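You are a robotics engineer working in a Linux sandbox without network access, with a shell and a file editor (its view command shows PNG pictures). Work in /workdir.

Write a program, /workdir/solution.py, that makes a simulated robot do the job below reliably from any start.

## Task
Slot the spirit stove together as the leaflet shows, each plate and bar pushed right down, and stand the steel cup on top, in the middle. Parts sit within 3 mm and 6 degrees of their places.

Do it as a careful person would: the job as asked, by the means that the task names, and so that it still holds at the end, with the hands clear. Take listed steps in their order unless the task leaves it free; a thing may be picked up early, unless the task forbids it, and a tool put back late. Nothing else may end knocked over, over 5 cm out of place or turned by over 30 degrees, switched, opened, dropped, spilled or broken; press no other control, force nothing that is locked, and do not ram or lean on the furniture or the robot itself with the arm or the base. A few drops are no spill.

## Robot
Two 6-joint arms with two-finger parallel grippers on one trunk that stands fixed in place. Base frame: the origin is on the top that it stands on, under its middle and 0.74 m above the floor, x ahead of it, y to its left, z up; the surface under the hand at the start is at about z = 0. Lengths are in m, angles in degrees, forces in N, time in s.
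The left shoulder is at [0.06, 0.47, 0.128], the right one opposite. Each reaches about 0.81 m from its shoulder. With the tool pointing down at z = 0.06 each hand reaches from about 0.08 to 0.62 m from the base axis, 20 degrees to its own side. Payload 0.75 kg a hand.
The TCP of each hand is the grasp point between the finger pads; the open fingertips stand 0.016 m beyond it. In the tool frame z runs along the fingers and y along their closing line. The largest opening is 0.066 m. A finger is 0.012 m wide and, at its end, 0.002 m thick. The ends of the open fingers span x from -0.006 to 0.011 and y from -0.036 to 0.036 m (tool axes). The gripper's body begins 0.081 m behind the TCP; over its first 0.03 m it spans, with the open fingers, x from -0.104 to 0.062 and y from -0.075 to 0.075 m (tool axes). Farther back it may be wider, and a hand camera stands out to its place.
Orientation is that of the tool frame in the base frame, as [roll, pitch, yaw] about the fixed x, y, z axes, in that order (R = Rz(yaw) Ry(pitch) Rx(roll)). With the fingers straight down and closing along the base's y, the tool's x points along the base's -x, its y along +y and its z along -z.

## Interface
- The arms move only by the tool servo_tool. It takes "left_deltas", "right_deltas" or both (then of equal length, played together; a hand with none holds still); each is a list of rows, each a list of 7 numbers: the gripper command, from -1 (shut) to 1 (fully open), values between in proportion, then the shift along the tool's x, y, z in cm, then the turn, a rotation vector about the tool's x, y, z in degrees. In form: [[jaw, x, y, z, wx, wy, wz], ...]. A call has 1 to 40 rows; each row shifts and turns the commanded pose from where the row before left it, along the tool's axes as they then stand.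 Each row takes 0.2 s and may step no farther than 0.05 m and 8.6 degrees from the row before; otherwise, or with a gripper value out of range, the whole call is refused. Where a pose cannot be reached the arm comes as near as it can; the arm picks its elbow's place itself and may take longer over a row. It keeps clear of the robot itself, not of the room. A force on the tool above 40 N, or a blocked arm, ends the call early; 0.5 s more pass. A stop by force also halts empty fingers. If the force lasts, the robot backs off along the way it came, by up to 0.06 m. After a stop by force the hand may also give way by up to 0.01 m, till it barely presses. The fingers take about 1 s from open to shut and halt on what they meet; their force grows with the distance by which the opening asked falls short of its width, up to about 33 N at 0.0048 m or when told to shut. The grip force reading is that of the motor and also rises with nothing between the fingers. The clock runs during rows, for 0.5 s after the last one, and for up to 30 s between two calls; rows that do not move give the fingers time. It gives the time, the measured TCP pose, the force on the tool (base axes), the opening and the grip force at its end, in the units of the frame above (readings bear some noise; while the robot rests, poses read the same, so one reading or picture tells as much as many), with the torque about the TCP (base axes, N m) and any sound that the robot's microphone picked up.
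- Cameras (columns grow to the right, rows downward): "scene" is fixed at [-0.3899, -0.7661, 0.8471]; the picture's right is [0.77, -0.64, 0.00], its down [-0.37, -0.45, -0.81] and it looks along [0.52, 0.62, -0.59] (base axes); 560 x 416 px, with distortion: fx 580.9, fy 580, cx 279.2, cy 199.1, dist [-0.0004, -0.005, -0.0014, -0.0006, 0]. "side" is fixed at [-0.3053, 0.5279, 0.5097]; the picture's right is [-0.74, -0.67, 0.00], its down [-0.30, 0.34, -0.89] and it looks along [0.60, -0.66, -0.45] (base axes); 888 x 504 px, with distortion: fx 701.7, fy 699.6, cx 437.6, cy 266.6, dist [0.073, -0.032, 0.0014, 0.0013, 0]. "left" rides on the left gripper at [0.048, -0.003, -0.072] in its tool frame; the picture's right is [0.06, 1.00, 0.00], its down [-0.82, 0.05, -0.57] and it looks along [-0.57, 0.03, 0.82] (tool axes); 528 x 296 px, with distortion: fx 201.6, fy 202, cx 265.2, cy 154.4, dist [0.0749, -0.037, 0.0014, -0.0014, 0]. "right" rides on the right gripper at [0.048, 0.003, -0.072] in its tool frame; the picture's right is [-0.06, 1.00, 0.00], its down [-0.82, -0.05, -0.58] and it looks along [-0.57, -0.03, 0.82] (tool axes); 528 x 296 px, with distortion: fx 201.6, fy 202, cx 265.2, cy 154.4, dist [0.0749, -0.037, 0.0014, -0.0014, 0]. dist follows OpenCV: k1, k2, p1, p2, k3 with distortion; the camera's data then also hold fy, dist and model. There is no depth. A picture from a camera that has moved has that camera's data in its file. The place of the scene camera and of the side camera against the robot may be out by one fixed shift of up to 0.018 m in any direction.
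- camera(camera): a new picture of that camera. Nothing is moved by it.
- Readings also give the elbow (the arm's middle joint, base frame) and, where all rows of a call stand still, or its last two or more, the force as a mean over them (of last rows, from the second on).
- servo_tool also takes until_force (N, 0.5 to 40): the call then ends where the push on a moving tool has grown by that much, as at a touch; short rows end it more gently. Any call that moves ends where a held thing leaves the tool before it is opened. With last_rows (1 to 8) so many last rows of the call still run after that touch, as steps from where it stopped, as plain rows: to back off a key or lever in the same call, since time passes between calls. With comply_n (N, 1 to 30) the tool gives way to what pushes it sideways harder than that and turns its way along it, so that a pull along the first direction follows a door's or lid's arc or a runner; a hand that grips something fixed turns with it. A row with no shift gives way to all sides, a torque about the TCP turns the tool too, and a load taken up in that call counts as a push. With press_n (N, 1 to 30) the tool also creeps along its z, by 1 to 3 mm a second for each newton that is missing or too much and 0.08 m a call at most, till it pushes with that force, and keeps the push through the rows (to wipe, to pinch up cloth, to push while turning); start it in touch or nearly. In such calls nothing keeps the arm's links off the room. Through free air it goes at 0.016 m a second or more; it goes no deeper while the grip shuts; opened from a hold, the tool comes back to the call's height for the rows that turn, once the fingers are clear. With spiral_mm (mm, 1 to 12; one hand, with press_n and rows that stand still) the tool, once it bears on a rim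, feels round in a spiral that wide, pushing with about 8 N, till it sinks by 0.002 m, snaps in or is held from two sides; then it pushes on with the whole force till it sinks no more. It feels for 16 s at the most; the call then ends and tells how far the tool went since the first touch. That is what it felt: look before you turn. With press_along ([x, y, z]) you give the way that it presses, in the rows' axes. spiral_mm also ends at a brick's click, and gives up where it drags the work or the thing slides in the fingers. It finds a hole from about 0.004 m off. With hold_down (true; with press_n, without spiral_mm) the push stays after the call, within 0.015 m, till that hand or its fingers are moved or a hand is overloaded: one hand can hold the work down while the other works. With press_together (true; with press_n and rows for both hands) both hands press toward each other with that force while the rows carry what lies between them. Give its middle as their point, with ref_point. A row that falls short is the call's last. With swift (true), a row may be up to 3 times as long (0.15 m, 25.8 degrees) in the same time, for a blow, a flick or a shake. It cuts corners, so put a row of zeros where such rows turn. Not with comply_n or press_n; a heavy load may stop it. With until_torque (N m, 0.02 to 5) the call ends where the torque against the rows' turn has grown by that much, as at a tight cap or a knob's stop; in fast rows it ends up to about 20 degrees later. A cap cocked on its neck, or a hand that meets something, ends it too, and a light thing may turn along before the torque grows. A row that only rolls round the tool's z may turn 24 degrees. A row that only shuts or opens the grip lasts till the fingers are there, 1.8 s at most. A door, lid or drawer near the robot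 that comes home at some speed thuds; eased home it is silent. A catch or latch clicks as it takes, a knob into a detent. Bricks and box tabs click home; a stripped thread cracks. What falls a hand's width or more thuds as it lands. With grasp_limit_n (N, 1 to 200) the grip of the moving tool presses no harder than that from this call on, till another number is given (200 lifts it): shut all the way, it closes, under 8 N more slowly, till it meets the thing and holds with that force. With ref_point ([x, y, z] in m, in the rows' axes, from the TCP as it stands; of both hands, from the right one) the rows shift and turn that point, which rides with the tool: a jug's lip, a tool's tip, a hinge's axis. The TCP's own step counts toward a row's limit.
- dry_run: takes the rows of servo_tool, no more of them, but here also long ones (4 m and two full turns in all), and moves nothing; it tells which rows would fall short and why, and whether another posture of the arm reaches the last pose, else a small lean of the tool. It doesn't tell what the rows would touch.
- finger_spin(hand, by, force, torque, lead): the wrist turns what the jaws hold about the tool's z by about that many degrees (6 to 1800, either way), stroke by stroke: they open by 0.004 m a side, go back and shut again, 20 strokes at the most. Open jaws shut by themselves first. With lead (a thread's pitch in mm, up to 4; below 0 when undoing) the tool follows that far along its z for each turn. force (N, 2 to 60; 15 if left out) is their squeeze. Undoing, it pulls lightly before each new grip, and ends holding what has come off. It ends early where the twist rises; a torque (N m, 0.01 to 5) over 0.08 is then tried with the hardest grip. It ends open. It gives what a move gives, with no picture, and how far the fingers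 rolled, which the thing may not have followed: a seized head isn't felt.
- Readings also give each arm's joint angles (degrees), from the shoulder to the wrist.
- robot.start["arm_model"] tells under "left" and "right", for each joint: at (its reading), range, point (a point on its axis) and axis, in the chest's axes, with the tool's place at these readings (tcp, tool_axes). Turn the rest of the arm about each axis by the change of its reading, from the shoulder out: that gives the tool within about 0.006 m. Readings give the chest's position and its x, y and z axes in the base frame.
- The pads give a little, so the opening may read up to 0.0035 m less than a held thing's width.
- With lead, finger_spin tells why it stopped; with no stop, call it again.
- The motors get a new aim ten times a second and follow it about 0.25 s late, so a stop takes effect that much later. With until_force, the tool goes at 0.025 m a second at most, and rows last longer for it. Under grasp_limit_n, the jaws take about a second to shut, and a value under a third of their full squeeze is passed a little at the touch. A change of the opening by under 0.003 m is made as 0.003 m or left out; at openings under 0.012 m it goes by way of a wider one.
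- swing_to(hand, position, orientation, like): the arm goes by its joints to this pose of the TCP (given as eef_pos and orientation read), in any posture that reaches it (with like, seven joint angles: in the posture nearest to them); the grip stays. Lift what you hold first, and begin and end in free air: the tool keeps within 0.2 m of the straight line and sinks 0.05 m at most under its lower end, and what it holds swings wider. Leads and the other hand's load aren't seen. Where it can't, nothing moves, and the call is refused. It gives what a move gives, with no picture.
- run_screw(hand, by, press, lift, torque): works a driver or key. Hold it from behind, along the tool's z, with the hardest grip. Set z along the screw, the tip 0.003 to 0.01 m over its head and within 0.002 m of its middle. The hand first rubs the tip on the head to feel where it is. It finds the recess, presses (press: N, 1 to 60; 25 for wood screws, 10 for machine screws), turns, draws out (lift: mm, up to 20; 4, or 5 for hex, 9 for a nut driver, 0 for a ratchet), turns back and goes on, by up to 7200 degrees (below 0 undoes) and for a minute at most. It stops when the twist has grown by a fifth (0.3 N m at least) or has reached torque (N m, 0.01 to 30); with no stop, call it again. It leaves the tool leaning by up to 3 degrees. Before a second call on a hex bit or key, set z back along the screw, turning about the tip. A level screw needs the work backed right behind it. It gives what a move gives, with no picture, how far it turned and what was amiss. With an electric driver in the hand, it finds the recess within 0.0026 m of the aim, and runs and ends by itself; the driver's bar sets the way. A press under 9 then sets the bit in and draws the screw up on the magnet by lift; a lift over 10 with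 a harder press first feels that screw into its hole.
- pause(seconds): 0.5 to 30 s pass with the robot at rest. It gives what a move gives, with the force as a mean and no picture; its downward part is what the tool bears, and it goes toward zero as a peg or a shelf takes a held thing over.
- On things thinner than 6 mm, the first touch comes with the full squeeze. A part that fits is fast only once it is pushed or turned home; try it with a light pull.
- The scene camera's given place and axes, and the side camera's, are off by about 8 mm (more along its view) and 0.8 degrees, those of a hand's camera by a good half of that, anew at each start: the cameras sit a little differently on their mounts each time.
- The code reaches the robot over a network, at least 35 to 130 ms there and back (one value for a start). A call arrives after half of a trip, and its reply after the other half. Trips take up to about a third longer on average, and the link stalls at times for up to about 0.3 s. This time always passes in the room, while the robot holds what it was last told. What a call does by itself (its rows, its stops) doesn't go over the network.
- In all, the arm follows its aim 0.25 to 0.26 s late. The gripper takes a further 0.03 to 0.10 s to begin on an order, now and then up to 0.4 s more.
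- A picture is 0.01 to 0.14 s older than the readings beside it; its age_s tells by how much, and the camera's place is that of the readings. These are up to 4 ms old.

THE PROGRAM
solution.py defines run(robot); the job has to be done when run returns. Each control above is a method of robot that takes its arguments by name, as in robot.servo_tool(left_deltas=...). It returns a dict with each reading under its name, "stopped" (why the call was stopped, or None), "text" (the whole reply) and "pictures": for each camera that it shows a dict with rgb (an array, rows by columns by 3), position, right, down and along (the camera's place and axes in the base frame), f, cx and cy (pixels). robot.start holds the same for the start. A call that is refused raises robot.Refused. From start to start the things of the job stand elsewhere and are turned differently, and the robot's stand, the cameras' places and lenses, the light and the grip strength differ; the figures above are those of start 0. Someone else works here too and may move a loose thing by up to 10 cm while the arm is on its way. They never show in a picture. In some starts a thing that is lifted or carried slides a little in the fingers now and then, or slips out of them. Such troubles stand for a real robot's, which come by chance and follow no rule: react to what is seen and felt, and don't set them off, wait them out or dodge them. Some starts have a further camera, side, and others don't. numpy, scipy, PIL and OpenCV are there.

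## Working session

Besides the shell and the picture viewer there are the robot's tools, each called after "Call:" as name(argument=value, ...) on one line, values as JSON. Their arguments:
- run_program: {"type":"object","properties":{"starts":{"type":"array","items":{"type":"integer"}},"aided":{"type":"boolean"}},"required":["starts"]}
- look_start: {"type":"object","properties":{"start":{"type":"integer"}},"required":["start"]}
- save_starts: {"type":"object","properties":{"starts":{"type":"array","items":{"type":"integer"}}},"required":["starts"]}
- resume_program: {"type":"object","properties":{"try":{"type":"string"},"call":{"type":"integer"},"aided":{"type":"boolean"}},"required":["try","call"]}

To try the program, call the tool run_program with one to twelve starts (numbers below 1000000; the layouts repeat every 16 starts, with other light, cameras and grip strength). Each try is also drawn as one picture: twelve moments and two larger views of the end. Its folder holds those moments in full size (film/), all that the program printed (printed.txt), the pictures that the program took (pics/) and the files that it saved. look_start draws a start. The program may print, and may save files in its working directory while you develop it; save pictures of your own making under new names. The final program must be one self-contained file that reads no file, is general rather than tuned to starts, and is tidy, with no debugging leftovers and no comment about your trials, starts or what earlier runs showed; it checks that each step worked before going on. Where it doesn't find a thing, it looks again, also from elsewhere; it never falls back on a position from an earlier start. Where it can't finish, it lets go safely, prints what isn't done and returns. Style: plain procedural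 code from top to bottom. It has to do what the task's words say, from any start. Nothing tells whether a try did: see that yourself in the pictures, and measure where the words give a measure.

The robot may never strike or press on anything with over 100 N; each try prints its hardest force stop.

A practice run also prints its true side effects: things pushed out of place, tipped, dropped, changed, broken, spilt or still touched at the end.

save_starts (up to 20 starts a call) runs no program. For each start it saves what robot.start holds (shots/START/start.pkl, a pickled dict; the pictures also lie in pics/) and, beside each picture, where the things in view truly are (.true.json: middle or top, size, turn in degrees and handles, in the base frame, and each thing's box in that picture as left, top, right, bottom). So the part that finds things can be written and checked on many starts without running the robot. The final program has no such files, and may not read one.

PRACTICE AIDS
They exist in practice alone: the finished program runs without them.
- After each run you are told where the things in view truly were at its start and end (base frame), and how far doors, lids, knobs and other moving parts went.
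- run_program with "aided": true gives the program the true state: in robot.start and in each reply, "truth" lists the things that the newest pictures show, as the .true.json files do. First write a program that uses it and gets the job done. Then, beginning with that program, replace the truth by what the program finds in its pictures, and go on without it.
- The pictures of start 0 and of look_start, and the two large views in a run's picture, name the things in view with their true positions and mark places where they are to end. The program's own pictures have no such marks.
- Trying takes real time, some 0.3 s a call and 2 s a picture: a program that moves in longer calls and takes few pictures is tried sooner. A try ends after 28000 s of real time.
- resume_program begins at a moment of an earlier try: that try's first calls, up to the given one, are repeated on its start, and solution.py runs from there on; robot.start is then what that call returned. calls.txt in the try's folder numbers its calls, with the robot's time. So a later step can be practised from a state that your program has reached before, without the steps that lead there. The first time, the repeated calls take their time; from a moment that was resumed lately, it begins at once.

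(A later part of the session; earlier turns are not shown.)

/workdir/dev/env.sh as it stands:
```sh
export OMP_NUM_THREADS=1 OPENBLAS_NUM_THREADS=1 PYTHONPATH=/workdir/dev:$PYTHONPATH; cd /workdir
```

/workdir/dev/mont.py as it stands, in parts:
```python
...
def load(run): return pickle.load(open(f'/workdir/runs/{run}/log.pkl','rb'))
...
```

Call:
run_program(starts=[40,41,42,43,44,45,46,47])

```text
start 40: the program ran to its end; ended at 756 s after 603 calls; force stops 0; side effects: none; picture: runs/028_start40/film.png
truly, at the start (base frame, m): stove pan middle [0.321, -0.026, 0.011], turned 2.0 degrees; side plate middle [0.218, 0.224, 0.05], turned -16.0 degrees; side plate middle [0.274, -0.255, 0.05], turned 0.0 degrees; door plate middle [0.274, -0.205, 0.05], turned 0.0 degrees; vent plate middle [0.232, 0.272, 0.05], turned -16.0 degrees; long pot bar middle [0.205, 0.176, 0.025], turned -16.0 degrees; short pot bar middle [0.273, -0.155, 0.025], turned 0.0 degrees; spirit burner middle [0.372, 0.108, 0.019], turned 85.0 degrees; flame ring middle [0.435, 0.283, 0.008], turned -42.0 degrees; steel cup middle [0.427, -0.202, 0.035], turned 21.0 degrees; plate rest middle [0.274, -0.205, 0.011], turned -90.0 degrees; plate rest middle [0.218, 0.224, 0.011], turned -106.0 degrees; stove leaflet middle [0.651, 0.04, 0.133], turned -95.0 degrees; penlight cell middle [0.265, -0.48, 0.012], turned -90.0 degrees; green flashlight middle [0.38, -0.535, 0.073], turned -81.0 degrees; penlight cell middle [0.265, -0.52, 0.012], turned -90.0 degrees
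truly, at the end (base frame, m): stove pan middle [0.321, -0.025, 0.011], turned 2.0 degrees; side plate middle [0.261, -0.026, 0.044], turned -88.0 degrees; side plate middle [0.381, -0.023, 0.044], turned 92.0 degrees; door plate middle [0.322, -0.075, 0.044], turned 1.0 degrees; vent plate middle [0.32, 0.025, 0.044], turned 2.0 degrees; long pot bar middle [0.32, -0.024, 0.081], turned -178.0 degrees; short pot bar middle [0.32, -0.025, 0.081], turned 91.0 degrees; spirit burner middle [0.321, -0.026, 0.025], turned 68.0 degrees; flame ring middle [0.321, -0.026, 0.044], turned -85.0 degrees; steel cup middle [0.325, -0.011, 0.129], turned 74.0 degrees; green flashlight middle [0.38, -0.535, 0.073], turned -81.0 degrees; penlight cell middle [0.265, -0.48, 0.012], turned -90.0 degrees; penlight cell middle [0.265, -0.52, 0.012], turned -90.0 degrees; d cell middle [0.265, -0.569, 0.022], turned -90.0 degrees; battery rest middle [0.265, -0.56, 0.004], turned -90.0 degrees; yellow flashlight middle [0.39, -0.625, 0.098], turned -112.0 degrees
The stove is put together and the cup stands on it.

start 41: the program ran to its end; ended at 455 s after 271 calls; force stops 0; side effects: st burner is still touched; picture: runs/028_start41/film.png
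truly, at the start (base frame, m): stove pan middle [0.223, 0.15, 0.011], turned 0.0 degrees; side plate middle [0.25, 0.353, 0.05], turned 22.0 degrees; side plate middle [0.272, -0.189, 0.05], turned 5.0 degrees; door plate middle [0.267, -0.139, 0.05], turned 5.0 degrees; vent plate middle [0.231, 0.399, 0.05], turned 22.0 degrees; long pot bar middle [0.269, 0.307, 0.025], turned 22.0 degrees; short pot bar middle [0.263, -0.089, 0.025], turned 5.0 degrees; spirit burner middle [0.406, 0.28, 0.019], turned -14.0 degrees; flame ring middle [0.26, -0.003, 0.008], turned 106.0 degrees; steel cup middle [0.411, 0.075, 0.035], turned -10.0 degrees; plate rest middle [0.267, -0.139, 0.011], turned -85.0 degrees; stove leaflet middle [0.591, 0.088, 0.133], turned -91.0 degrees; plate rest middle [0.25, 0.353, 0.011], turned -68.0 degrees; penlight cell middle [0.215, -0.38, 0.012], turned -90.0 degrees; green flashlight middle [0.33, -0.435, 0.073], turned -81.0 degrees
truly, at the end (base frame, m): stove pan middle [0.223, 0.15, 0.011], turned 0.0 degrees; side plate middle [0.25, 0.353, 0.05], turned 22.0 degrees; side plate middle [0.272, -0.189, 0.05], turned 5.0 degrees; door plate middle [0.267, -0.139, 0.05], turned 5.0 degrees; vent plate middle [0.231, 0.399, 0.05], turned 22.0 degrees; long pot bar middle [0.269, 0.307, 0.025], turned 22.0 degrees; short pot bar middle [0.263, -0.089, 0.025], turned 5.0 degrees; spirit burner middle [0.141, 0.004, 0.046], turned 108.0 degrees; flame ring middle [0.26, -0.003, 0.008], turned 106.0 degrees; steel cup middle [0.411, 0.075, 0.035], turned -10.0 degrees; plate rest middle [0.267, -0.139, 0.011], turned -85.0 degrees; penlight cell middle [0.215, -0.38, 0.012], turned -90.0 degrees; penlight cell middle [0.215, -0.42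, 0.012], turned -90.0 degrees; plate rest middle [0.25, 0.353, 0.011], turned -68.0 degrees; battery rest middle [0.215, -0.46, 0.004], turned -90.0 degrees; d cell middle [0.215, -0.469, 0.022], turned -90.0 degrees
Setback: the burner has slipped from the left hand
Setback: the burner is not seen over its place
Setback: the burner is not seen over its place
Setback: the burner is not seen over its place
Setback: the burner does not go down
Setback: the burner is not seen over its place
Setback: the burner is not seen over its place
Setback: the burner is not seen over its place
Setback: the burner is not seen over its place
Setback: the burner is not seen over its place
Setback: the burner is not seen over its place
Setback: the left arm does not reach
Setback: the burner is not seen over its place
Setback: the burner is not seen over its place
Setback: the burner is not seen over its place
Setback: the burner is not seen over its place
The hands could not be freed and taken away.
Not done: burner, flame ring, first side plate, second side plate, vent plate, door plate, long bar, short bar, cup

start 42: the program ran to its end; ended at 766 s after 613 calls; force stops 0; side effects: none; picture: runs/028_start42/film.png
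truly, at the start (base frame, m): stove pan middle [0.239, 0.132, 0.011], turned -91.0 degrees; side plate middle [0.211, 0.322, 0.05], turned -6.0 degrees; side plate middle [0.313, -0.158, 0.05], turned 23.0 degrees; door plate middle [0.293, -0.112, 0.05], turned 23.0 degrees; vent plate middle [0.216, 0.372, 0.05], turned -6.0 degrees; long pot bar middle [0.206, 0.272, 0.025], turned -6.0 degrees; short pot bar middle [0.273, -0.066, 0.025], turned 23.0 degrees; spirit burner middle [0.454, 0.284, 0.019], turned 52.0 degrees; flame ring middle [0.403, 0.166, 0.008], turned 41.0 degrees; steel cup middle [0.458, 0.018, 0.035], turned -65.0 degrees; plate rest middle [0.293, -0.112, 0.011], turned -67.0 degrees; plate rest middle [0.211, 0.322, 0.011], turned -96.0 degrees; stove leaflet middle [0.639, 0.24, 0.133], turned -89.0 degrees; penlight cell middle [0.265, -0.33, 0.012], turned -90.0 degrees; penlight cell middle [0.265, -0.37, 0.012], turned -90.0 degrees; green flashlight middle [0.38, -0.385, 0.073], turned -81.0 degrees
truly, at the end (base frame, m): stove pan middle [0.239, 0.132, 0.011], turned -91.0 degrees; side plate middle [0.24, 0.192, 0.044], turned -1.0 degrees; side plate middle [0.239, 0.072, 0.044], turned 179.0 degrees; door plate middle [0.189, 0.133, 0.044], turned 89.0 degrees; vent plate middle [0.29, 0.132, 0.044], turned -91.0 degrees; long pot bar middle [0.24, 0.132, 0.081], turned -91.0 degrees; short pot bar middle [0.24, 0.133, 0.081], turned 180.0 degrees; spirit burner middle [0.239, 0.132, 0.025], turned 156.0 degrees; flame ring middle [0.239, 0.132, 0.044], turned 27.0 degrees; steel cup middle [0.253, 0.126, 0.129], turned -29.0 degrees; yellow flashlight middle [0.39, -0.475, 0.098], turned -112.0 degrees; green flashlight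 middle [0.38, -0.385, 0.073], turned -81.0 degrees; d cell middle [0.265, -0.419, 0.022], turned -90.0 degrees; d cell middle [0.265, -0.479, 0.022], turned -90.0 degrees; penlight cell middle [0.265, -0.37, 0.012], turned -90.0 degrees; battery rest middle [0.265, -0.41, 0.004], turned -90.0 degrees
Setback: the cup is not where it was
The stove is put together and the cup stands on it.

start 43: the program ran to its end; ended at 932 s after 743 calls; force stops 0; side effects: none; picture: runs/028_start43/film.png
truly, at the start (base frame, m): stove pan middle [0.268, 0.005, 0.011], turned -131.0 degrees; side plate middle [0.315, 0.213, 0.05], turned 5.0 degrees; side plate middle [0.326, -0.305, 0.05], turned -8.0 degrees; door plate middle [0.333, -0.255, 0.05], turned -8.0 degrees; vent plate middle [0.311, 0.263, 0.05], turned 5.0 degrees; long pot bar middle [0.319, 0.163, 0.025], turned 5.0 degrees; short pot bar middle [0.34, -0.206, 0.025], turned -8.0 degrees; spirit burner middle [0.47, 0.137, 0.019], turned -112.0 degrees; flame ring middle [0.484, -0.024, 0.008], turned 65.0 degrees; steel cup middle [0.469, -0.218, 0.035], turned 109.0 degrees; plate rest middle [0.333, -0.255, 0.011], turned -98.0 degrees; plate rest middle [0.315, 0.213, 0.011], turned -85.0 degrees; stove leaflet middle [0.649, -0.011, 0.133], turned -93.0 degrees; penlight cell middle [0.265, -0.48, 0.012], turned -90.0 degrees; green flashlight middle [0.38, -0.535, 0.073], turned -81.0 degrees; penlight cell middle [0.265, -0.52, 0.012], turned -90.0 degrees
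truly, at the end (base frame, m): stove pan middle [0.268, 0.005, 0.011], turned -131.0 degrees; side plate middle [0.308, 0.05, 0.044], turned -41.0 degrees; side plate middle [0.229, -0.041, 0.044], turned 139.0 degrees; door plate middle [0.307, -0.028, 0.044], turned 49.0 degrees; vent plate middle [0.231, 0.038, 0.044], turned -131.0 degrees; long pot bar middle [0.269, 0.005, 0.081], turned -131.0 degrees; short pot bar middle [0.269, 0.005, 0.081], turned 139.0 degrees; spirit burner middle [0.268, 0.005, 0.025], turned -17.0 degrees; flame ring middle [0.269, 0.004, 0.044], turned 103.0 degrees; steel cup middle [0.259, 0.017, 0.129], turned 137.0 degrees; green flashlight middle [0.38, -0.535, 0.073], turned -81.0 degrees; penlight cell middle [0.265, -0.48, 0.012], turned -90.0 degrees; penlight cell middle [0.265, -0.52, 0.012], turned -90.0 degrees; d cell middle [0.265, -0.569, 0.022], turned -90.0 degrees; battery rest middle [0.265, -0.56, 0.004], turned -90.0 degrees; yellow flashlight middle [0.39, -0.625, 0.098], turned -112.0 degrees
Setback: the flame ring has slipped from the right hand
The stove is put together and the cup stands on it.

start 44: the program ran to its end; ended at 796 s after 614 calls; force stops 0; side effects: none; picture: runs/028_start44/film.png
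truly, at the start (base frame, m): stove pan middle [0.22, 0.091, 0.011], turned 173.0 degrees; side plate middle [0.262, 0.271, 0.05], turned -14.0 degrees; side plate middle [0.312, -0.14, 0.05], turned 22.0 degrees; door plate middle [0.294, -0.094, 0.05], turned 22.0 degrees; vent plate middle [0.275, 0.319, 0.05], turned -14.0 degrees; long pot bar middle [0.25, 0.223, 0.025], turned -14.0 degrees; short pot bar middle [0.275, -0.047, 0.025], turned 22.0 degrees; spirit burner middle [0.464, 0.306, 0.019], turned 87.0 degrees; flame ring middle [0.432, 0.172, 0.008], turned -69.0 degrees; steel cup middle [0.444, 0.045, 0.035], turned -96.0 degrees; plate rest middle [0.294, -0.094, 0.011], turned -68.0 degrees; plate rest middle [0.262, 0.271, 0.011], turned -104.0 degrees; stove leaflet middle [0.646, 0.07, 0.133], turned -93.0 degrees; penlight cell middle [0.265, -0.38, 0.012], turned -90.0 degrees; green flashlight middle [0.38, -0.435, 0.073], turned -81.0 degrees; penlight cell middle [0.265, -0.42, 0.012], turned -90.0 degrees
truly, at the end (base frame, m): stove pan middle [0.22, 0.091, 0.011], turned 173.0 degrees; side plate middle [0.28, 0.085, 0.044], turned -96.0 degrees; side plate middle [0.161, 0.099, 0.044], turned 84.0 degrees; door plate middle [0.215, 0.042, 0.044], turned 174.0 degrees; vent plate middle [0.226, 0.141, 0.044], turned -7.0 degrees; long pot bar middle [0.22, 0.092, 0.081], turned -7.0 degrees; short pot bar middle [0.221, 0.092, 0.081], turned 84.0 degrees; spirit burner middle [0.221, 0.09, 0.025], turned 38.0 degrees; flame ring middle [0.22, 0.09, 0.044], turned -50.0 degrees; steel cup middle [0.229, 0.08, 0.129], turned -54.0 degrees; green flashlight middle [0.38, -0.435, 0.073], turned -81.0 degrees; d cell middle [0.265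, -0.469, 0.022], turned -90.0 degrees; yellow flashlight middle [0.39, -0.525, 0.098], turned -112.0 degrees; penlight cell middle [0.265, -0.42, 0.012], turned -90.0 degrees; penlight cell middle [0.265, -0.38, 0.012], turned -90.0 degrees; d cell middle [0.265, -0.529, 0.022], turned -90.0 degrees
Setback: the flame ring has slipped from the left hand
The stove is put together and the cup stands on it.

start 45: the program ran to its end; ended at 705 s after 565 calls; force stops 0; side effects: none; picture: runs/028_start45/film.png
truly, at the start (base frame, m): stove pan middle [0.177, 0.231, 0.011], turned -148.0 degrees; side plate middle [0.289, 0.437, 0.05], turned -2.0 degrees; side plate middle [0.237, -0.023, 0.05], turned 36.0 degrees; door plate middle [0.207, 0.017, 0.05], turned 36.0 degrees; vent plate middle [0.291, 0.487, 0.05], turned -2.0 degrees; long pot bar middle [0.288, 0.387, 0.025], turned -2.0 degrees; short pot bar middle [0.178, 0.057, 0.025], turned 36.0 degrees; spirit burner middle [0.407, 0.407, 0.019], turned 82.0 degrees; flame ring middle [0.365, 0.276, 0.008], turned -102.0 degrees; steel cup middle [0.388, 0.138, 0.035], turned -41.0 degrees; yellow flashlight middle [0.34, -0.375, 0.098], turned -112.0 degrees; flashlight leaflet middle [0.559, -0.575, 0.133], turned -90.0 degrees; green flashlight middle [0.33, -0.285, 0.073], turned -81.0 degrees; plate rest middle [0.289, 0.437, 0.011], turned -92.0 degrees; d cell middle [0.215, -0.379, 0.022], turned -90.0 degrees; d cell middle [0.215, -0.319, 0.022], turned -90.0 degrees
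truly, at the end (base frame, m): stove pan middle [0.177, 0.231, 0.011], turned -148.0 degrees; side plate middle [0.228, 0.264, 0.044], turned -58.0 degrees; side plate middle [0.126, 0.2, 0.044], turned 122.0 degrees; door plate middle [0.15, 0.274, 0.044], turned 32.0 degrees; vent plate middle [0.203, 0.189, 0.044], turned -148.0 degrees; long pot bar middle [0.177, 0.232, 0.081], turned -148.0 degrees; short pot bar middle [0.176, 0.232, 0.081], turned 122.0 degrees; spirit burner middle [0.177, 0.231, 0.025], turned 94.0 degrees; flame ring middle [0.178, 0.231, 0.044], turned -145.0 degrees; steel cup middle [0.182, 0.219, 0.129], turned -66.0 degrees; yellow flashlight middle [0.34, -0.375, 0.098], turned -112.0 degrees; d cell middle [0.215, -0.379, 0.022], turned -90.0 degrees; plate rest middle [0.289, 0.437, 0.011], turned -92.0 degrees; green flashlight middle [0.33, -0.285, 0.073], turned -81.0 degrees; d cell middle [0.215, -0.319, 0.022], turned -90.0 degrees; battery rest middle [0.215, -0.31, 0.004], turned -90.0 degrees
The stove is put together and the cup stands on it.

start 46: the program ran to its end; ended at 765 s after 597 calls; force stops 0; side effects: none; picture: runs/028_start46/film.png
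truly, at the start (base frame, m): stove pan middle [0.22, 0.101, 0.011], turned -59.0 degrees; side plate middle [0.171, 0.302, 0.05], turned -5.0 degrees; side plate middle [0.164, -0.197, 0.05], turned -12.0 degrees; door plate middle [0.174, -0.148, 0.05], turned -12.0 degrees; vent plate middle [0.176, 0.351, 0.05], turned -5.0 degrees; long pot bar middle [0.167, 0.252, 0.025], turned -5.0 degrees; short pot bar middle [0.185, -0.099, 0.025], turned -12.0 degrees; spirit burner middle [0.331, 0.385, 0.019], turned 84.0 degrees; flame ring middle [0.421, 0.085, 0.008], turned 94.0 degrees; steel cup middle [0.403, -0.079, 0.035], turned 31.0 degrees; plate rest middle [0.174, -0.148, 0.011], turned -102.0 degrees; plate rest middle [0.171, 0.302, 0.011], turned -95.0 degrees; stove leaflet middle [0.602, 0.151, 0.133], turned -90.0 degrees; penlight cell middle [0.215, -0.38, 0.012], turned -90.0 degrees; green flashlight middle [0.33, -0.435, 0.073], turned -81.0 degrees; penlight cell middle [0.215, -0.42, 0.012], turned -90.0 degrees
truly, at the end (base frame, m): stove pan middle [0.22, 0.101, 0.011], turned -59.0 degrees; side plate middle [0.19, 0.154, 0.044], turned -149.0 degrees; side plate middle [0.251, 0.051, 0.044], turned 31.0 degrees; door plate middle [0.177, 0.076, 0.044], turned 121.0 degrees; vent plate middle [0.263, 0.128, 0.044], turned -59.0 degrees; long pot bar middle [0.221, 0.103, 0.081], turned -59.0 degrees; short pot bar middle [0.22, 0.103, 0.081], turned 31.0 degrees; spirit burner middle [0.22, 0.101, 0.025], turned 41.0 degrees; flame ring middle [0.219, 0.1, 0.044], turned -169.0 degrees; steel cup middle [0.229, 0.113, 0.129], turned 56.0 degrees; green flashlight middle [0.33, -0.435, 0.073], turned -81.0 degrees; yellow flashlight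 middle [0.34, -0.525, 0.098], turned -112.0 degrees; d cell middle [0.215, -0.469, 0.022], turned -90.0 degrees; penlight cell middle [0.215, -0.42, 0.012], turned -90.0 degrees; d cell middle [0.215, -0.529, 0.022], turned -90.0 degrees; penlight cell middle [0.215, -0.38, 0.012], turned -90.0 degrees
The stove is put together and the cup stands on it.

start 47: the program ran to its end; ended at 853 s after 641 calls; force stops 0; side effects: none; picture: runs/028_start47/film.png
truly, at the start (base frame, m): stove pan middle [0.232, 0.173, 0.011], turned 88.0 degrees; side plate middle [0.281, 0.395, 0.05], turned 14.0 degrees; side plate middle [0.302, -0.159, 0.05], turned 15.0 degrees; door plate middle [0.29, -0.111, 0.05], turned 15.0 degrees; vent plate middle [0.269, 0.444, 0.05], turned 14.0 degrees; long pot bar middle [0.293, 0.346, 0.025], turned 14.0 degrees; short pot bar middle [0.277, -0.062, 0.025], turned 15.0 degrees; spirit burner middle [0.455, 0.38, 0.019], turned 112.0 degrees; flame ring middle [0.472, 0.242, 0.008], turned 18.0 degrees; steel cup middle [0.396, 0.073, 0.035], turned 87.0 degrees; plate rest middle [0.29, -0.111, 0.011], turned -75.0 degrees; plate rest middle [0.281, 0.395, 0.011], turned -76.0 degrees; stove leaflet middle [0.634, 0.065, 0.133], turned -88.0 degrees; penlight cell middle [0.265, -0.33, 0.012], turned -90.0 degrees; penlight cell middle [0.265, -0.37, 0.012], turned -90.0 degrees; green flashlight middle [0.38, -0.385, 0.073], turned -81.0 degrees
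truly, at the end (base frame, m): stove pan middle [0.232, 0.173, 0.011], turned 87.0 degrees; side plate middle [0.229, 0.114, 0.044], turned -3.0 degrees; side plate middle [0.235, 0.234, 0.044], turned 177.0 degrees; door plate middle [0.182, 0.176, 0.044], turned 87.0 degrees; vent plate middle [0.282, 0.171, 0.044], turned -93.0 degrees; long pot bar middle [0.233, 0.174, 0.081], turned -93.0 degrees; short pot bar middle [0.232, 0.174, 0.081], turned 177.0 degrees; spirit burner middle [0.233, 0.174, 0.025], turned 149.0 degrees; flame ring middle [0.232, 0.173, 0.044], turned -44.0 degrees; steel cup middle [0.236, 0.188, 0.129], turned 80.0 degrees; yellow flashlight middle [0.39, -0.475, 0.098], turned -112.0 degrees; green flashlight middle [0.38, -0.385, 0.073], turned -81.0 degrees; d cell middle [0.265, -0.419, 0.022], turned -90.0 degrees; d cell middle [0.265, -0.479, 0.022], turned -90.0 degrees; plate rest middle [0.279, 0.398, 0.011], turned -76.0 degrees; penlight cell middle [0.265, -0.37, 0.012], turned -90.0 degrees
Setback: the burner has slipped from the left hand
The stove is put together and the cup stands on it.
```

View /workdir/runs/028_start41/film.png

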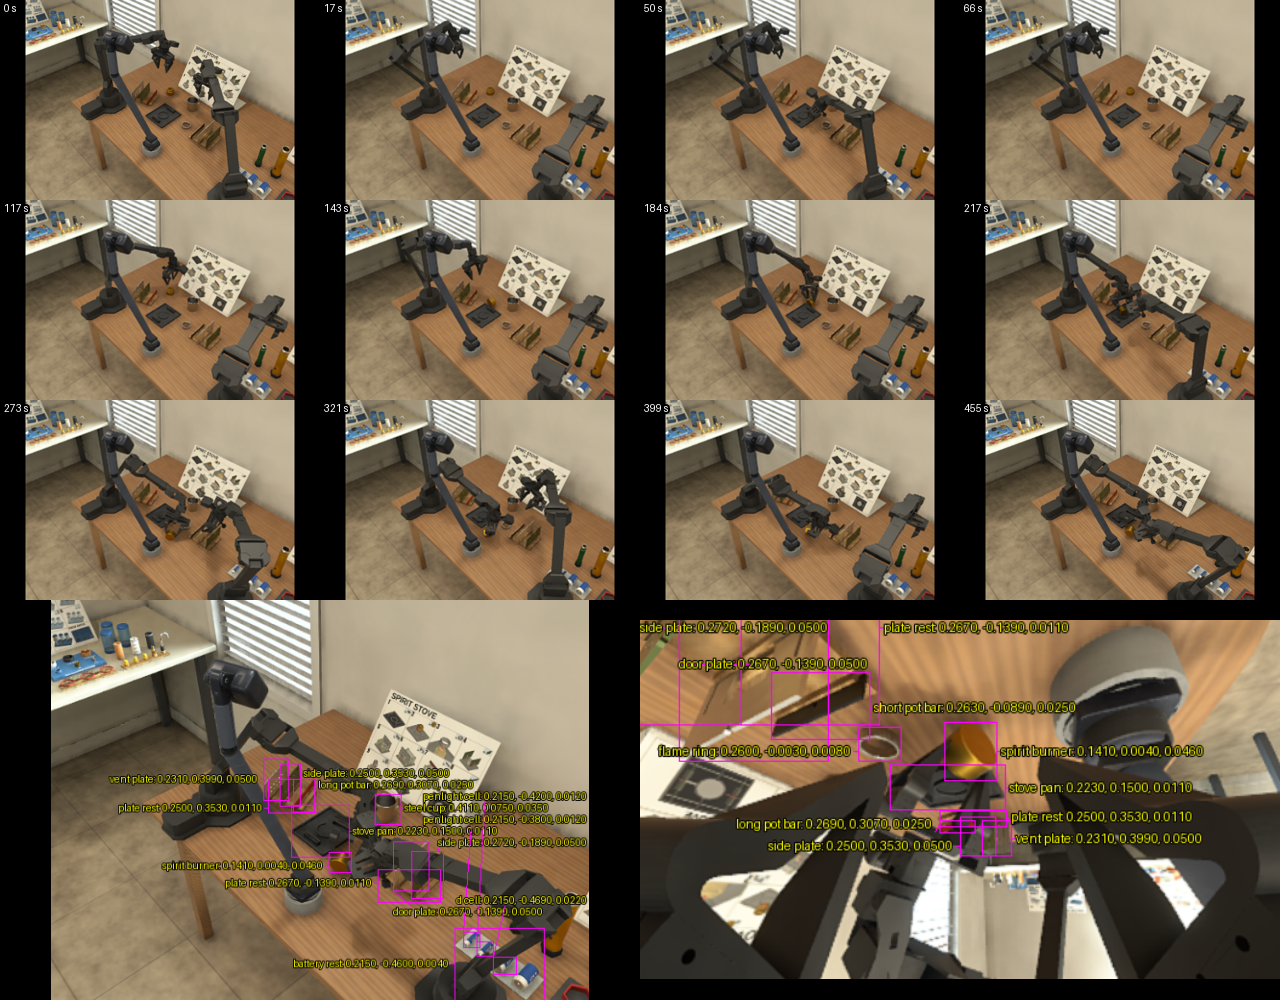

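```bash
cd /workdir; cat dev/lg.sh; W=190 dev/lg.sh 028_start41 40 135 'zzzz' | grep -v "fit .*/\(pan\|.*rack\)" | head -150
```

```text
#!/bin/bash
# lg.sh RUNDIR from to [grep -v pattern]
d=$(ls -d /workdir/runs/$1* | head -1)
awk -v a=$2 -v b=$3 '$1>=a && $1<=b' $d/log.txt | sed -E 's/^ *([0-9]+) +[0-9.]+ +/\1 /; s/ +/ /g; s/\[ /[/g; s/ \]/]/g; s/ share//; s/ len//' | grep -Ev "${4:-^$}" | cut -c1-${W:-150}
42 > go_and_watch pan 35
45 > go_and_watch first rack 60
48 fit left/burner 0.59 332 tw [-0.1 -0.1 -0.1 0.2 -1.4 0.1] chi 0
48 fit left/flame ring 0.78 101 tw [-0.1 0. -0.2 -2.1 -1.4 0.1] chi 1
48 fit left/cup 0.74 158 tw [0.9 1.1 -0. 1.4 -2.3 -2.] chi 4
48 fit left/burner 0.60 375 tw [-0. 0. -0. -0.4 -0.5 -0.5] chi 0
48 fit left/flame ring 0.78 286 tw [0. 0.1 -0.2 -2.3 -1.1 -0.6] chi 1
48 fit left/cup 0.80 141 tw [0.9 1.8 -0. 0.1 -1.8 -2.9] chi 7
48 fit left/burner 0.65 422 tw [-0. -0. -0. 0.1 -0.5 -0.1] chi 0
48 fit left/flame ring 0.80 278 tw [0. 0.1 -0.1 -1.9 -0.8 -0.3] chi 0
48 fit left/cup 0.64 138 tw [-0.2 -0.6 -0. -0.5 -1. -1.2] chi 2
48 fit left/burner 0.65 527 tw [0. -0.1 -0. 0.2 0.1 -0.3] chi 0
48 fit left/cup 0.68 240 tw [-0.8 -1.1 0. -0.2 -0. 1.6] chi 6
48 fit right/flame ring 0.87 63 tw [-0.1 -0. -0.1 0.4 -1.1 -0.2] chi 0
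48 fit right/flame ring 0.83 274 tw [-0.1 0. -0. -0.1 -0.8 -0.5] chi 0
48 fit right/burner 0.65 412 tw [1.9 -1.4 0. 5.7 9.9 -4.7] chi 5
48 fit right/flame ring 0.86 335 tw [0.1 0. -0. -0. 0.1 0.1] chi 0
48 fit right/cup 0.75 122 tw [-0.4 0.2 -0. 1.8 -0.7 1.7] chi 2
48 fit right/burner 0.80 128 tw [1.4 0.1 0. 2.6 5.8 -0.4] chi 2
48 fit right/cup 0.73 267 tw [-1. 0.2 -0. 2.1 0.9 -1.] chi 5
48 fit right/burner 0.69 330 tw [-1. 0.9 0. 8.6 7.4 -6.] chi 7
48 fit right/cup 0.72 120 tw [-0. 0. -0.1 -0. -1.2 -0.2] chi 1
48 fit right/cup 0.50 78 tw [-0.1 0.2 -0.1 -0.4 -1.9 -1.4] chi 3
48 fit right/burner 0.66 241 tw [0.1 -0.1 -0.1 2.6 0.7 0.7] chi 1
48 fit right/flame ring 0.75 117 tw [-0.1 0. -0. -0.7 -0.9 -0.6] chi 1
48 fit right/cup 0.75 213 tw [-0.7 0.3 -0.1 2.8 -1.4 0.7] chi 4
48 fit right/burner 0.66 282 tw [0.1 0. 0. -0.3 1.8 0.3] chi 1
48 fit right/cup 0.77 367 tw [-0.2 0.2 -0.1 0. -0.3 0.4] chi 1
48 fit left/flame ring 0.67 250 tw [-0. -0. -0.1 -1. -0.3 -0.3] chi 0
48 fit left/cup 0.79 71 tw [-0. -0.1 0. 0.5 0. 0.7] chi 0
48 fit left/flame ring 0.65 502 tw [-0.2 -0.1 -0.4 -0.5 -0.4 0.4] chi 0
48 fit left/burner 0.70 170 tw [-0.2 -0. -0.1 0.9 -0.7 0.7] chi 1
48 settled [array([0. , 0.2, 0.3, -1. , -1.8, -0.2, 0. , -0. , -0.2, -0.3, -0. , 0.]), array([0.1, 0.1, -0.1, -1.2, -1.1, -0.3, 0. , -0. , 0. , 0.1, 0.3, 0.])] [array([229.3, 148.4, 89.9]), 
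48 fit left/burner 0.59 331 tw [-0. -0.1 -0. 0.4 -0.5 0.1] chi 0
48 fit left/flame ring 0.78 101 tw [-0. -0. -0. -0. -0.2 0.1] chi 0
48 fit left/cup 0.70 159 tw [-0. -0. -0. 0.2 -0.8 0.3] chi 0
48 fit left/burner 0.60 376 tw [0. 0. 0. -0.4 0.2 -0.5] chi 0
48 fit left/flame ring 0.78 284 tw [0. 0. -0.1 -0.4 -0.1 -0.5] chi 0
48 fit left/cup 0.80 141 tw [0.9 1.7 -0. -0.1 -0.4 -2.5] chi 5
48 fit left/burner 0.65 422 tw [-0. -0. -0. 0.1 -0.2 -0.1] chi 0
48 fit left/flame ring 0.81 275 tw [-0. 0. -0. -0.2 -0.1 -0.2] chi 0
48 fit left/cup 0.64 138 tw [-0.2 -0.6 -0. -0.6 -0.2 -1.3] chi 2
48 fit left/burner 0.65 526 tw [0. -0.1 0. 0.1 0. -0.3] chi 0
48 fit left/cup 0.64 243 tw [-0. 0.1 0. 0.1 -0.4 -0.1] chi 0
48 fit right/flame ring 0.86 63 tw [0. 0. 0. -0.3 0.2 -0.] chi 0
48 fit right/flame ring 0.82 273 tw [-0. 0.1 0. -0.5 -0. -0.3] chi 0
48 fit right/burner 0.65 409 tw [1.7 -1.2 0. 3.6 9.9 -6.4] chi 5
48 fit right/flame ring 0.86 336 tw [0.1 0. 0. -0.1 0.4 -0.] chi 0
48 fit right/cup 0.79 124 tw [-1.5 0.6 0. -0.5 -0.5 -0.3] chi 4
48 fit right/burner 0.76 128 tw [0.1 0. 0.1 -0.4 0.8 0.6] chi 0
48 fit right/cup 0.72 267 tw [-0.7 0.2 0. 0. 0.2 -1.4] chi 2
48 fit right/burner 0.69 333 tw [-0.9 0.5 0. 8.2 7.2 -5.] chi 5
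48 fit right/cup 0.71 119 tw [-0. -0. -0. 0.2 -0.2 0.2] chi 0
48 fit right/cup 0.50 75 tw [-0. 0.1 -0.2 -0.4 -0.4 -1.] chi 1
48 fit right/burner 0.65 242 tw [0. -0. -0. 0.7 0.1 0.3] chi 0
48 fit right/flame ring 0.75 119 tw [-0. 0.1 0. -0.4 -0.2 -0.4] chi 0
48 fit right/cup 0.77 213 tw [-1.3 0.5 -0. 0.8 -1. 0.4] chi 7
48 fit right/burner 0.65 284 tw [-0. -0. 0.1 -0.2 0.5 -0.1] chi 0
48 fit right/cup 0.77 367 tw [-0.2 0. -0.2 -0.3 -0.5 0.5] chi 1
48 fit left/flame ring 0.67 246 tw [0. -0. 0. 0.2 0.2 -0.4] chi 0
48 fit left/cup 0.78 72 tw [0. -0. 0.1 0.5 0.7 0.1] chi 1
48 fit left/flame ring 0.65 500 tw [-0.1 -0.1 -0.5 0.4 0.3 0.2] chi 0
48 fit left/burner 0.69 184 tw [-0.1 -0. -0.2 0.6 -0.2 0.6] chi 1
48 settled [array([0.1, 0.2, 0. , -1. , -1.8, -0.1, 0. , -0. , -0.1, -0.3, 0. , 0.]), array([0. , 0.1, -0.1, -1.2, -1.1, -0.4, 0. , -0. , 0. , 0. , 0.3, 0.])] [array([229.4, 148.4, 89.9]), a
48 plan burner cost 0.1 left [0. 0. 16.] z[0. 0. -1.] span 56 skew 0
48 > take left burner
49 travel left q [-29.1 12.3 97.9 1.2 72.1 46.6] at [414.2 277.1 105.5] err [0.2 3.5 -1.]
51 fit left/burner 0.63 1139 tw [0.1 -0.2 -0.8 -0.3 0.2 0.4] chi 1
52 steer left z 75.5 err [0.4 -1.5 0.7] rot [-0.1 -0.2 0.4] Fz 6.7 w 66.0
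54 fit left/burner 0.66 1378 tw [0.1 -0. -0.2 0.1 -0.1 0.6] chi 1
55 nudge left [-0.3 1.7 -9.7] got [-0.3 0.4 -8.6] rot [0.1 0.2 -0.9] z 66.7 Fz 6.0 w 66.0
56 nudge left [0. 0.7 -9.1] got [-0.4 0.2 -9.6] rot [0. -0. -0.1] z 57.1 Fz 6.9 w 66.0
57 nudge left [0.3 0.6 -14.6] got [0. 0.1 -13.5] rot [-0.1 -0.2 0.1] z 43.6 Fz 5.6 w 66.0
58 nudge left [0.2 0.5 -12.1] got [0.5 1.6 -12.7] rot [0.4 -0.1 0.4] z 30.9 Fz 6.4 w 66.0
59 jaws left 0 -> 54.7
60 steer left z 34.6 err [-1. 0.8 -3.3] rot [0.3 0.7 0.3] Fz -9.8 w 54.7
61 steer left z 44.6 err [-0.4 0.6 -0.9] rot [0.2 0.1 -0.4] Fz -9.7 w 54.7
62 steer left z 79.6 err [-1.1 0.2 -0.6] rot [-0.1 0. 0.2] Fz -9.2 w 54.7
62 plan burner cost 0.0 left [-0.9 0. 14.] z[-0. 0. -1.] span 56 skew 0
62 > set_down left burner pan
63 STOPPED stopped in row 7 (left hand): the held thing left the tool; the commanded pose is now the measured one
63 SETBACK the burner has slipped from the left hand
63 > recover
64 > note_astray burner
65 jaws left 23.0 -> 23.0
65 > draw_clear left
65 > draw_clear right
65 > look_again burner
65 > find_astray burner
65 > note_astray burner
65 > go_and_watch burner 70 340
68 > go_and_watch burner 55 300
71 search 2 0.80 burner on None mid [333.7 187.6 29.5] tilt 27 yaw -86
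71 > go_and_watch burner 60 230
74 search 3 0.68 burner on None mid [333.9 188.4 30.2] tilt 29 yaw 102
74 > go_and_watch burner 45 190
77 search 4 0.66 burner on None mid [333.6 190.4 31.5] tilt 34 yaw -3
77 fit left/burner 0.37 935 tw [3. -2. 0.1 -0.9 -0.6 -1.4] chi 2
77 fit left/burner 0.32 733 tw [-3.7 -1.1 -0. -1.1 -1. -4.] chi 3
77 fit left/burner 0.35 642 tw [-1.6 2.9 -0. -2.6 -1.2 0.7] chi 2
77 fit left/burner 0.38 496 tw [-0.6 3.6 -0. -1.8 -1.9 -2.2] chi 2
77 FOUND burner on None mid [333.6 190.4 31.5] tilt 34 yaw -3
77 plan burner cost 0.0 left [0. 0. 16.] z[0. 0. -1.] span 56 skew 0
77 > take left burner
78 travel left q [-21.3 8.8 110.6 -36.1 69.4 -5.] at [357.5 236.9 106.1] err [0.2 2. 2.9]
80 fit left/burner 0.27 1110 tw [-1.6 2.5 -0.5 -0.8 -1.9 -3.1] chi 2
81 steer left z 77.4 err [0.9 0.4 2.1] rot [-0.1 -0.3 -0.1] Fz 6.1 w 65.8
83 fit left/burner 0.27 1399 tw [1.8 5.5 -2.2 -5.2 0.6 2.9] chi 7
84 nudge left [-2.9 -5.3 -9.7] got [-1.7 -5.6 -10.1] rot [-0. 0.4 0.] z 68.8 Fz 6.2 w 65.8
85 nudge left [-2.5 -3.9 -6.3] got [-1.9 -4.3 -7.3] rot [-0.1 0. 0.1] z 61.5 Fz 5.3 w 65.8
86 nudge left [-4. -7.3 -11.4] got [-3.7 -6.9 -12.] rot [0. -0.2 0.] z 49.5 Fz 6.6 w 65.8
87 nudge left [-3. -5.8 -8.5] got [-3.5 -6.5 -8.7] rot [0. 0. 0.] z 40.8 Fz 6.4 w 65.8
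88 jaws left 0 -> 55.2
89 steer left z 45.4 err [-1.3 1.6 -4.3] rot [0.7 0.7 -0.1] Fz -10.3 w 55.2
90 steer left z 55.4 err [0.5 -0.1 -0.8] rot [-0. -0.2 0.2] Fz -11.1 w 55.2
91 steer left z 90.4 err [-1.8 0.6 -1.1] rot [-0.1 -0.1 0.2] Fz -10.6 w 55.2
91 plan burner cost 0.0 left [-1. 0. 14.6] z[-0. 0. -1.] span 56 skew 0
91 > set_down left burner pan
92 travel left q [-62.3 6.8 108.8 1.2 66.6 -2.1] at [232.3 146.4 94.9] err [1.7 0.6 3.9]
93 steer left z 73.0 err [0.6 -1.8 1.] rot [-0.1 -0.2 -0.2] Fz 5.6 w 55.2
93 > go_and_watch burner
96 fit right/burner 0.41 321 tw [0.2 -4.6 -0. -0.4 0.9 2.4] chi 3
98 fit left/burner 0.28 1625 tw [-2.4 -2.6 0.2 -5.3 -0.2 -0.2] chi 8
98 SETBACK the burner is not seen over its place
98 > recover
99 > draw_clear right
99 > draw_clear left
99 plan burner cost 0.1 left [-1. 0. 14.6] z[-0. 0. -1.] span 56 skew 0
99 > set_down left burner pan
100 travel left q [-62. 5.8 110.1 1. 66.2 -136.7] at [229.7 150.6 91.1] err [-0.6 -0.7 0.1]
101 steer left z 73.0 err [1.2 -1.5 3.1] rot [-0.5 -0.2 0.2] Fz 5.4 w 55.2
101 > go_and_watch burner
104 fit right/burner 0.43 462 tw [-1.5 -2.9 0. -5. 0.3 1.3] chi 3
106 fit left/burner 0.29 1595 tw [0.3 1.4 0.4 -3.2 0.4 -0.1] chi 16
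107 steer left z 62.5 err [-0.2 -1.4 2.1] rot [-0. -0.3 -0.1] Fz 6.2 w 55.2
109 fit right/burner 0.40 435 tw [-0. 0.7 0. -0.6 -0.4 -0.9] chi 4
111 fit left/burner 0.29 1604 tw [0.4 1.2 -0.3 -3.3 0.4 -0.] chi 18
111 SETBACK the burner is not seen over its place
111 > recover
112 > draw_clear right
112 > draw_clear left
112 plan burner cost 0.2 left [2.7 -0.3 14.2] z[-0. 0. -1.] span 56 skew 0
112 > set_down left burner pan
114 travel left q [-64.3 8.5 106.6 3.9 69. 24.8] at [229.1 141.7 93.9] err [0.4 0.9 3.5]
115 steer left z 72.4 err [1.1 -0.8 0.6] rot [-0. -0.1 -0.1] Fz 5.2 w 55.2
115 > go_and_watch burner
118 fit right/burner 0.47 247 tw [-7.2 -12.5 -0.3 1.5 1. 2.5] chi 35
120 fit left/burner 0.24 1645 tw [1. 3.5 2. -3.3 -0.5 1.] chi 18
121 steer left z 57.4 err [0.1 0.3 0.5] rot [-0.6 0.3 -0.] Fz -2.7 w 55.2
125 fit left/burner 0.32 1646 tw [0.7 9.4 1.9 -2.1 -1.4 -5.6] chi 259
```

```bash
cd /workdir; . dev/env.sh; cat dev/mkeps.py | head -40; cat dev/epl.py; cat dev/mont.py; python3 - <<'E'
import pickle,cv2,numpy as np
start,rec=pickle.load(open('/workdir/runs/028_start41/rec.pkl','rb'))
ims=[]
for i,(n,k,o) in enumerate(rec):
    if n=='camera' and 64<i<107:
        im=o['pictures'][k['camera']]['rgb'][...,::-1].copy();cv2.putText(im,str(i),(5,20),0,0.6,(0,255,0),2);ims.append(im)
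ims=ims[:9]
cv2.imwrite('/tmp/a.png',np.vstack([np.hstack(ims[i:i+3]) for i in (0,3,6)]))
E
```

```text
# replays runs and saves each search episode (belief, shots, truth)
import sys,copy;sys.path.insert(0,'/workdir/dev')
from rp import *
KEY={'burner':'spirit burner','flame ring':'flame ring','cup':'steel cup','first side plate':'side plate','second side plate':'side plate','long bar':'long pot bar','short bar':'short pot bar'}
for run in sys.argv[1:]:
    G,start,rec=load(run);eps={};s0=G['search']
    def truth(i,name,near):
        seen=[]
        for _,_,o in rec[:i][::-1]:
            ts=o.get('truth') or []
            ts=ts['things'] if isinstance(ts,dict) else ts
            for t in ts:
                if t['name']==KEY.get(name,name):
                    c=np.array(t['centre'])*1000
                    others=[G['middle_of'](n) for n in G['THINGS'] if n!=name and KEY.get(n)=='side plate']
                    if 'side' in name and any(np.linalg.norm(c-m)<15 for m in others): continue
                    return t
    def search(shots,name,near):
        k=shots[0]['call'];st={a:b for a,b in G['STATE'].items() if a!='robot'}
        arms={h:{a:b for a,b in G['ARMS'][h].items() if a!='lens'} for h in G['HANDS']}
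        if sys._getframe(1).f_code.co_name!='scan' and sys._getframe(2).f_code.co_name!='scan': eps[k]=dict(name=name,near=near,ARMS=copy.deepcopy(arms),THINGS=copy.deepcopy(G['THINGS']),STATE=copy.deepcopy(st),
                    shots=[{a:b for a,b in s.items() if a not in('image','free')} for s in shots],truth=truth(len(G['_REC']),name,near))
        return s0(shots,name,near)
    G['search']=search
    last=max([int(l.split()[0]) for l in open(glob.glob('/workdir/runs/%s*'%run)[0]+'/log.txt') if ' search ' in l]+[0])
    if last: play(G,start,rec,min(last+1,{"025_start109":630,"025_start112":760}.get(run,9999)))
    for k,e in eps.items():
        pickle.dump(e,open('/workdir/dev/eps/%s_%03d.pkl'%(run.replace('_start','_'),k),'wb'));print(run,k,e['name'],len(e['shots']),e['truth'] and (e['truth']['centre'],e['truth']['tilt']),flush=True)
# loads a saved search episode into the CURRENT source
import sys,pickle,glob,copy,numpy as np,cv2,time
sys.path.insert(0,'/workdir/dev')
def source():
    G={'__name__':'s'};exec(compile(''.join(open(f).read() for f in sorted(glob.glob('/workdir/src/[a-f]_*.py'))),'src','exec'),G);return G
def episode(G,path):
    e=pickle.load(open(path,'rb'));shapes=G['make_shapes']()
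    for k in('ARMS','THINGS','STATE'): G[k].clear();G[k].update(copy.deepcopy(e[k]))
    for n in shapes: G['THINGS'][n]['shape']=shapes[n]
    for s in e['shots']:
        s['image']=cv2.GaussianBlur(s['rgb'].astype(np.float32),(0,0),0.5);s['free']=G['free_view'](s)
    return e
def draw(G,shot,name,scale=1):
    im=cv2.resize(shot['rgb'],None,fx=scale,fy=scale,interpolation=cv2.INTER_CUBIC)
    sol=G['solids_in'](shot);p=G['edge_samples'](shot,*sol[name],sol.values(),2)[1]
    for x,y in (p+.5)*scale: cv2.circle(im,(int(x),int(y)),0,(255,0,255),-1)
    return im
def save(rows,path='/workdir/v/a.png'):
    w=max(sum(i.shape[1] for i in r) for r in rows)
    rows=[np.concatenate(r,1) for r in rows]
    cv2.imwrite(path,np.concatenate([np.pad(r,((0,0),(0,w-r.shape[1]),(0,0))) for r in rows])[...,::-1])
import pickle,sys,cv2,numpy as np
def load(run): return pickle.load(open(f'/workdir/runs/{run}/log.pkl','rb'))
def mont(ims,cols,out,scale=1):
    ims=[cv2.resize(i,None,fx=scale,fy=scale,interpolation=cv2.INTER_CUBIC) if scale!=1 else i for i in ims]
    H=max(i.shape[0] for i in ims);W=max(i.shape[1] for i in ims)
    ims=[np.pad(i,((0,H-i.shape[0]),(0,W-i.shape[1]),(0,0))) for i in ims]
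    while len(ims)%cols: ims.append(ims[0]*0)
    cv2.imwrite(out,np.vstack([np.hstack(ims[i:i+cols]) for i in range(0,len(ims),cols)])[:,:,::-1])
if __name__=='__main__':
    L=load(sys.argv[1]);sel=sys.argv[2].split(',')
    ims=[]
    for i,l in enumerate(L):
        if l['tag'] in sel or str(i) in sel:
            im=np.ascontiguousarray(l['pic']['rgb'][::-1,::-1]) if len(sys.argv)>5 else l['pic']['rgb'].copy()
            cv2.putText(im,f"{i} {l['tag']}",(2,12),0,0.45,(0,255,255),1);ims.append(im)
    mont(ims,int(sys.argv[3]),'/workdir/v/a.png',float(sys.argv[4]))
```

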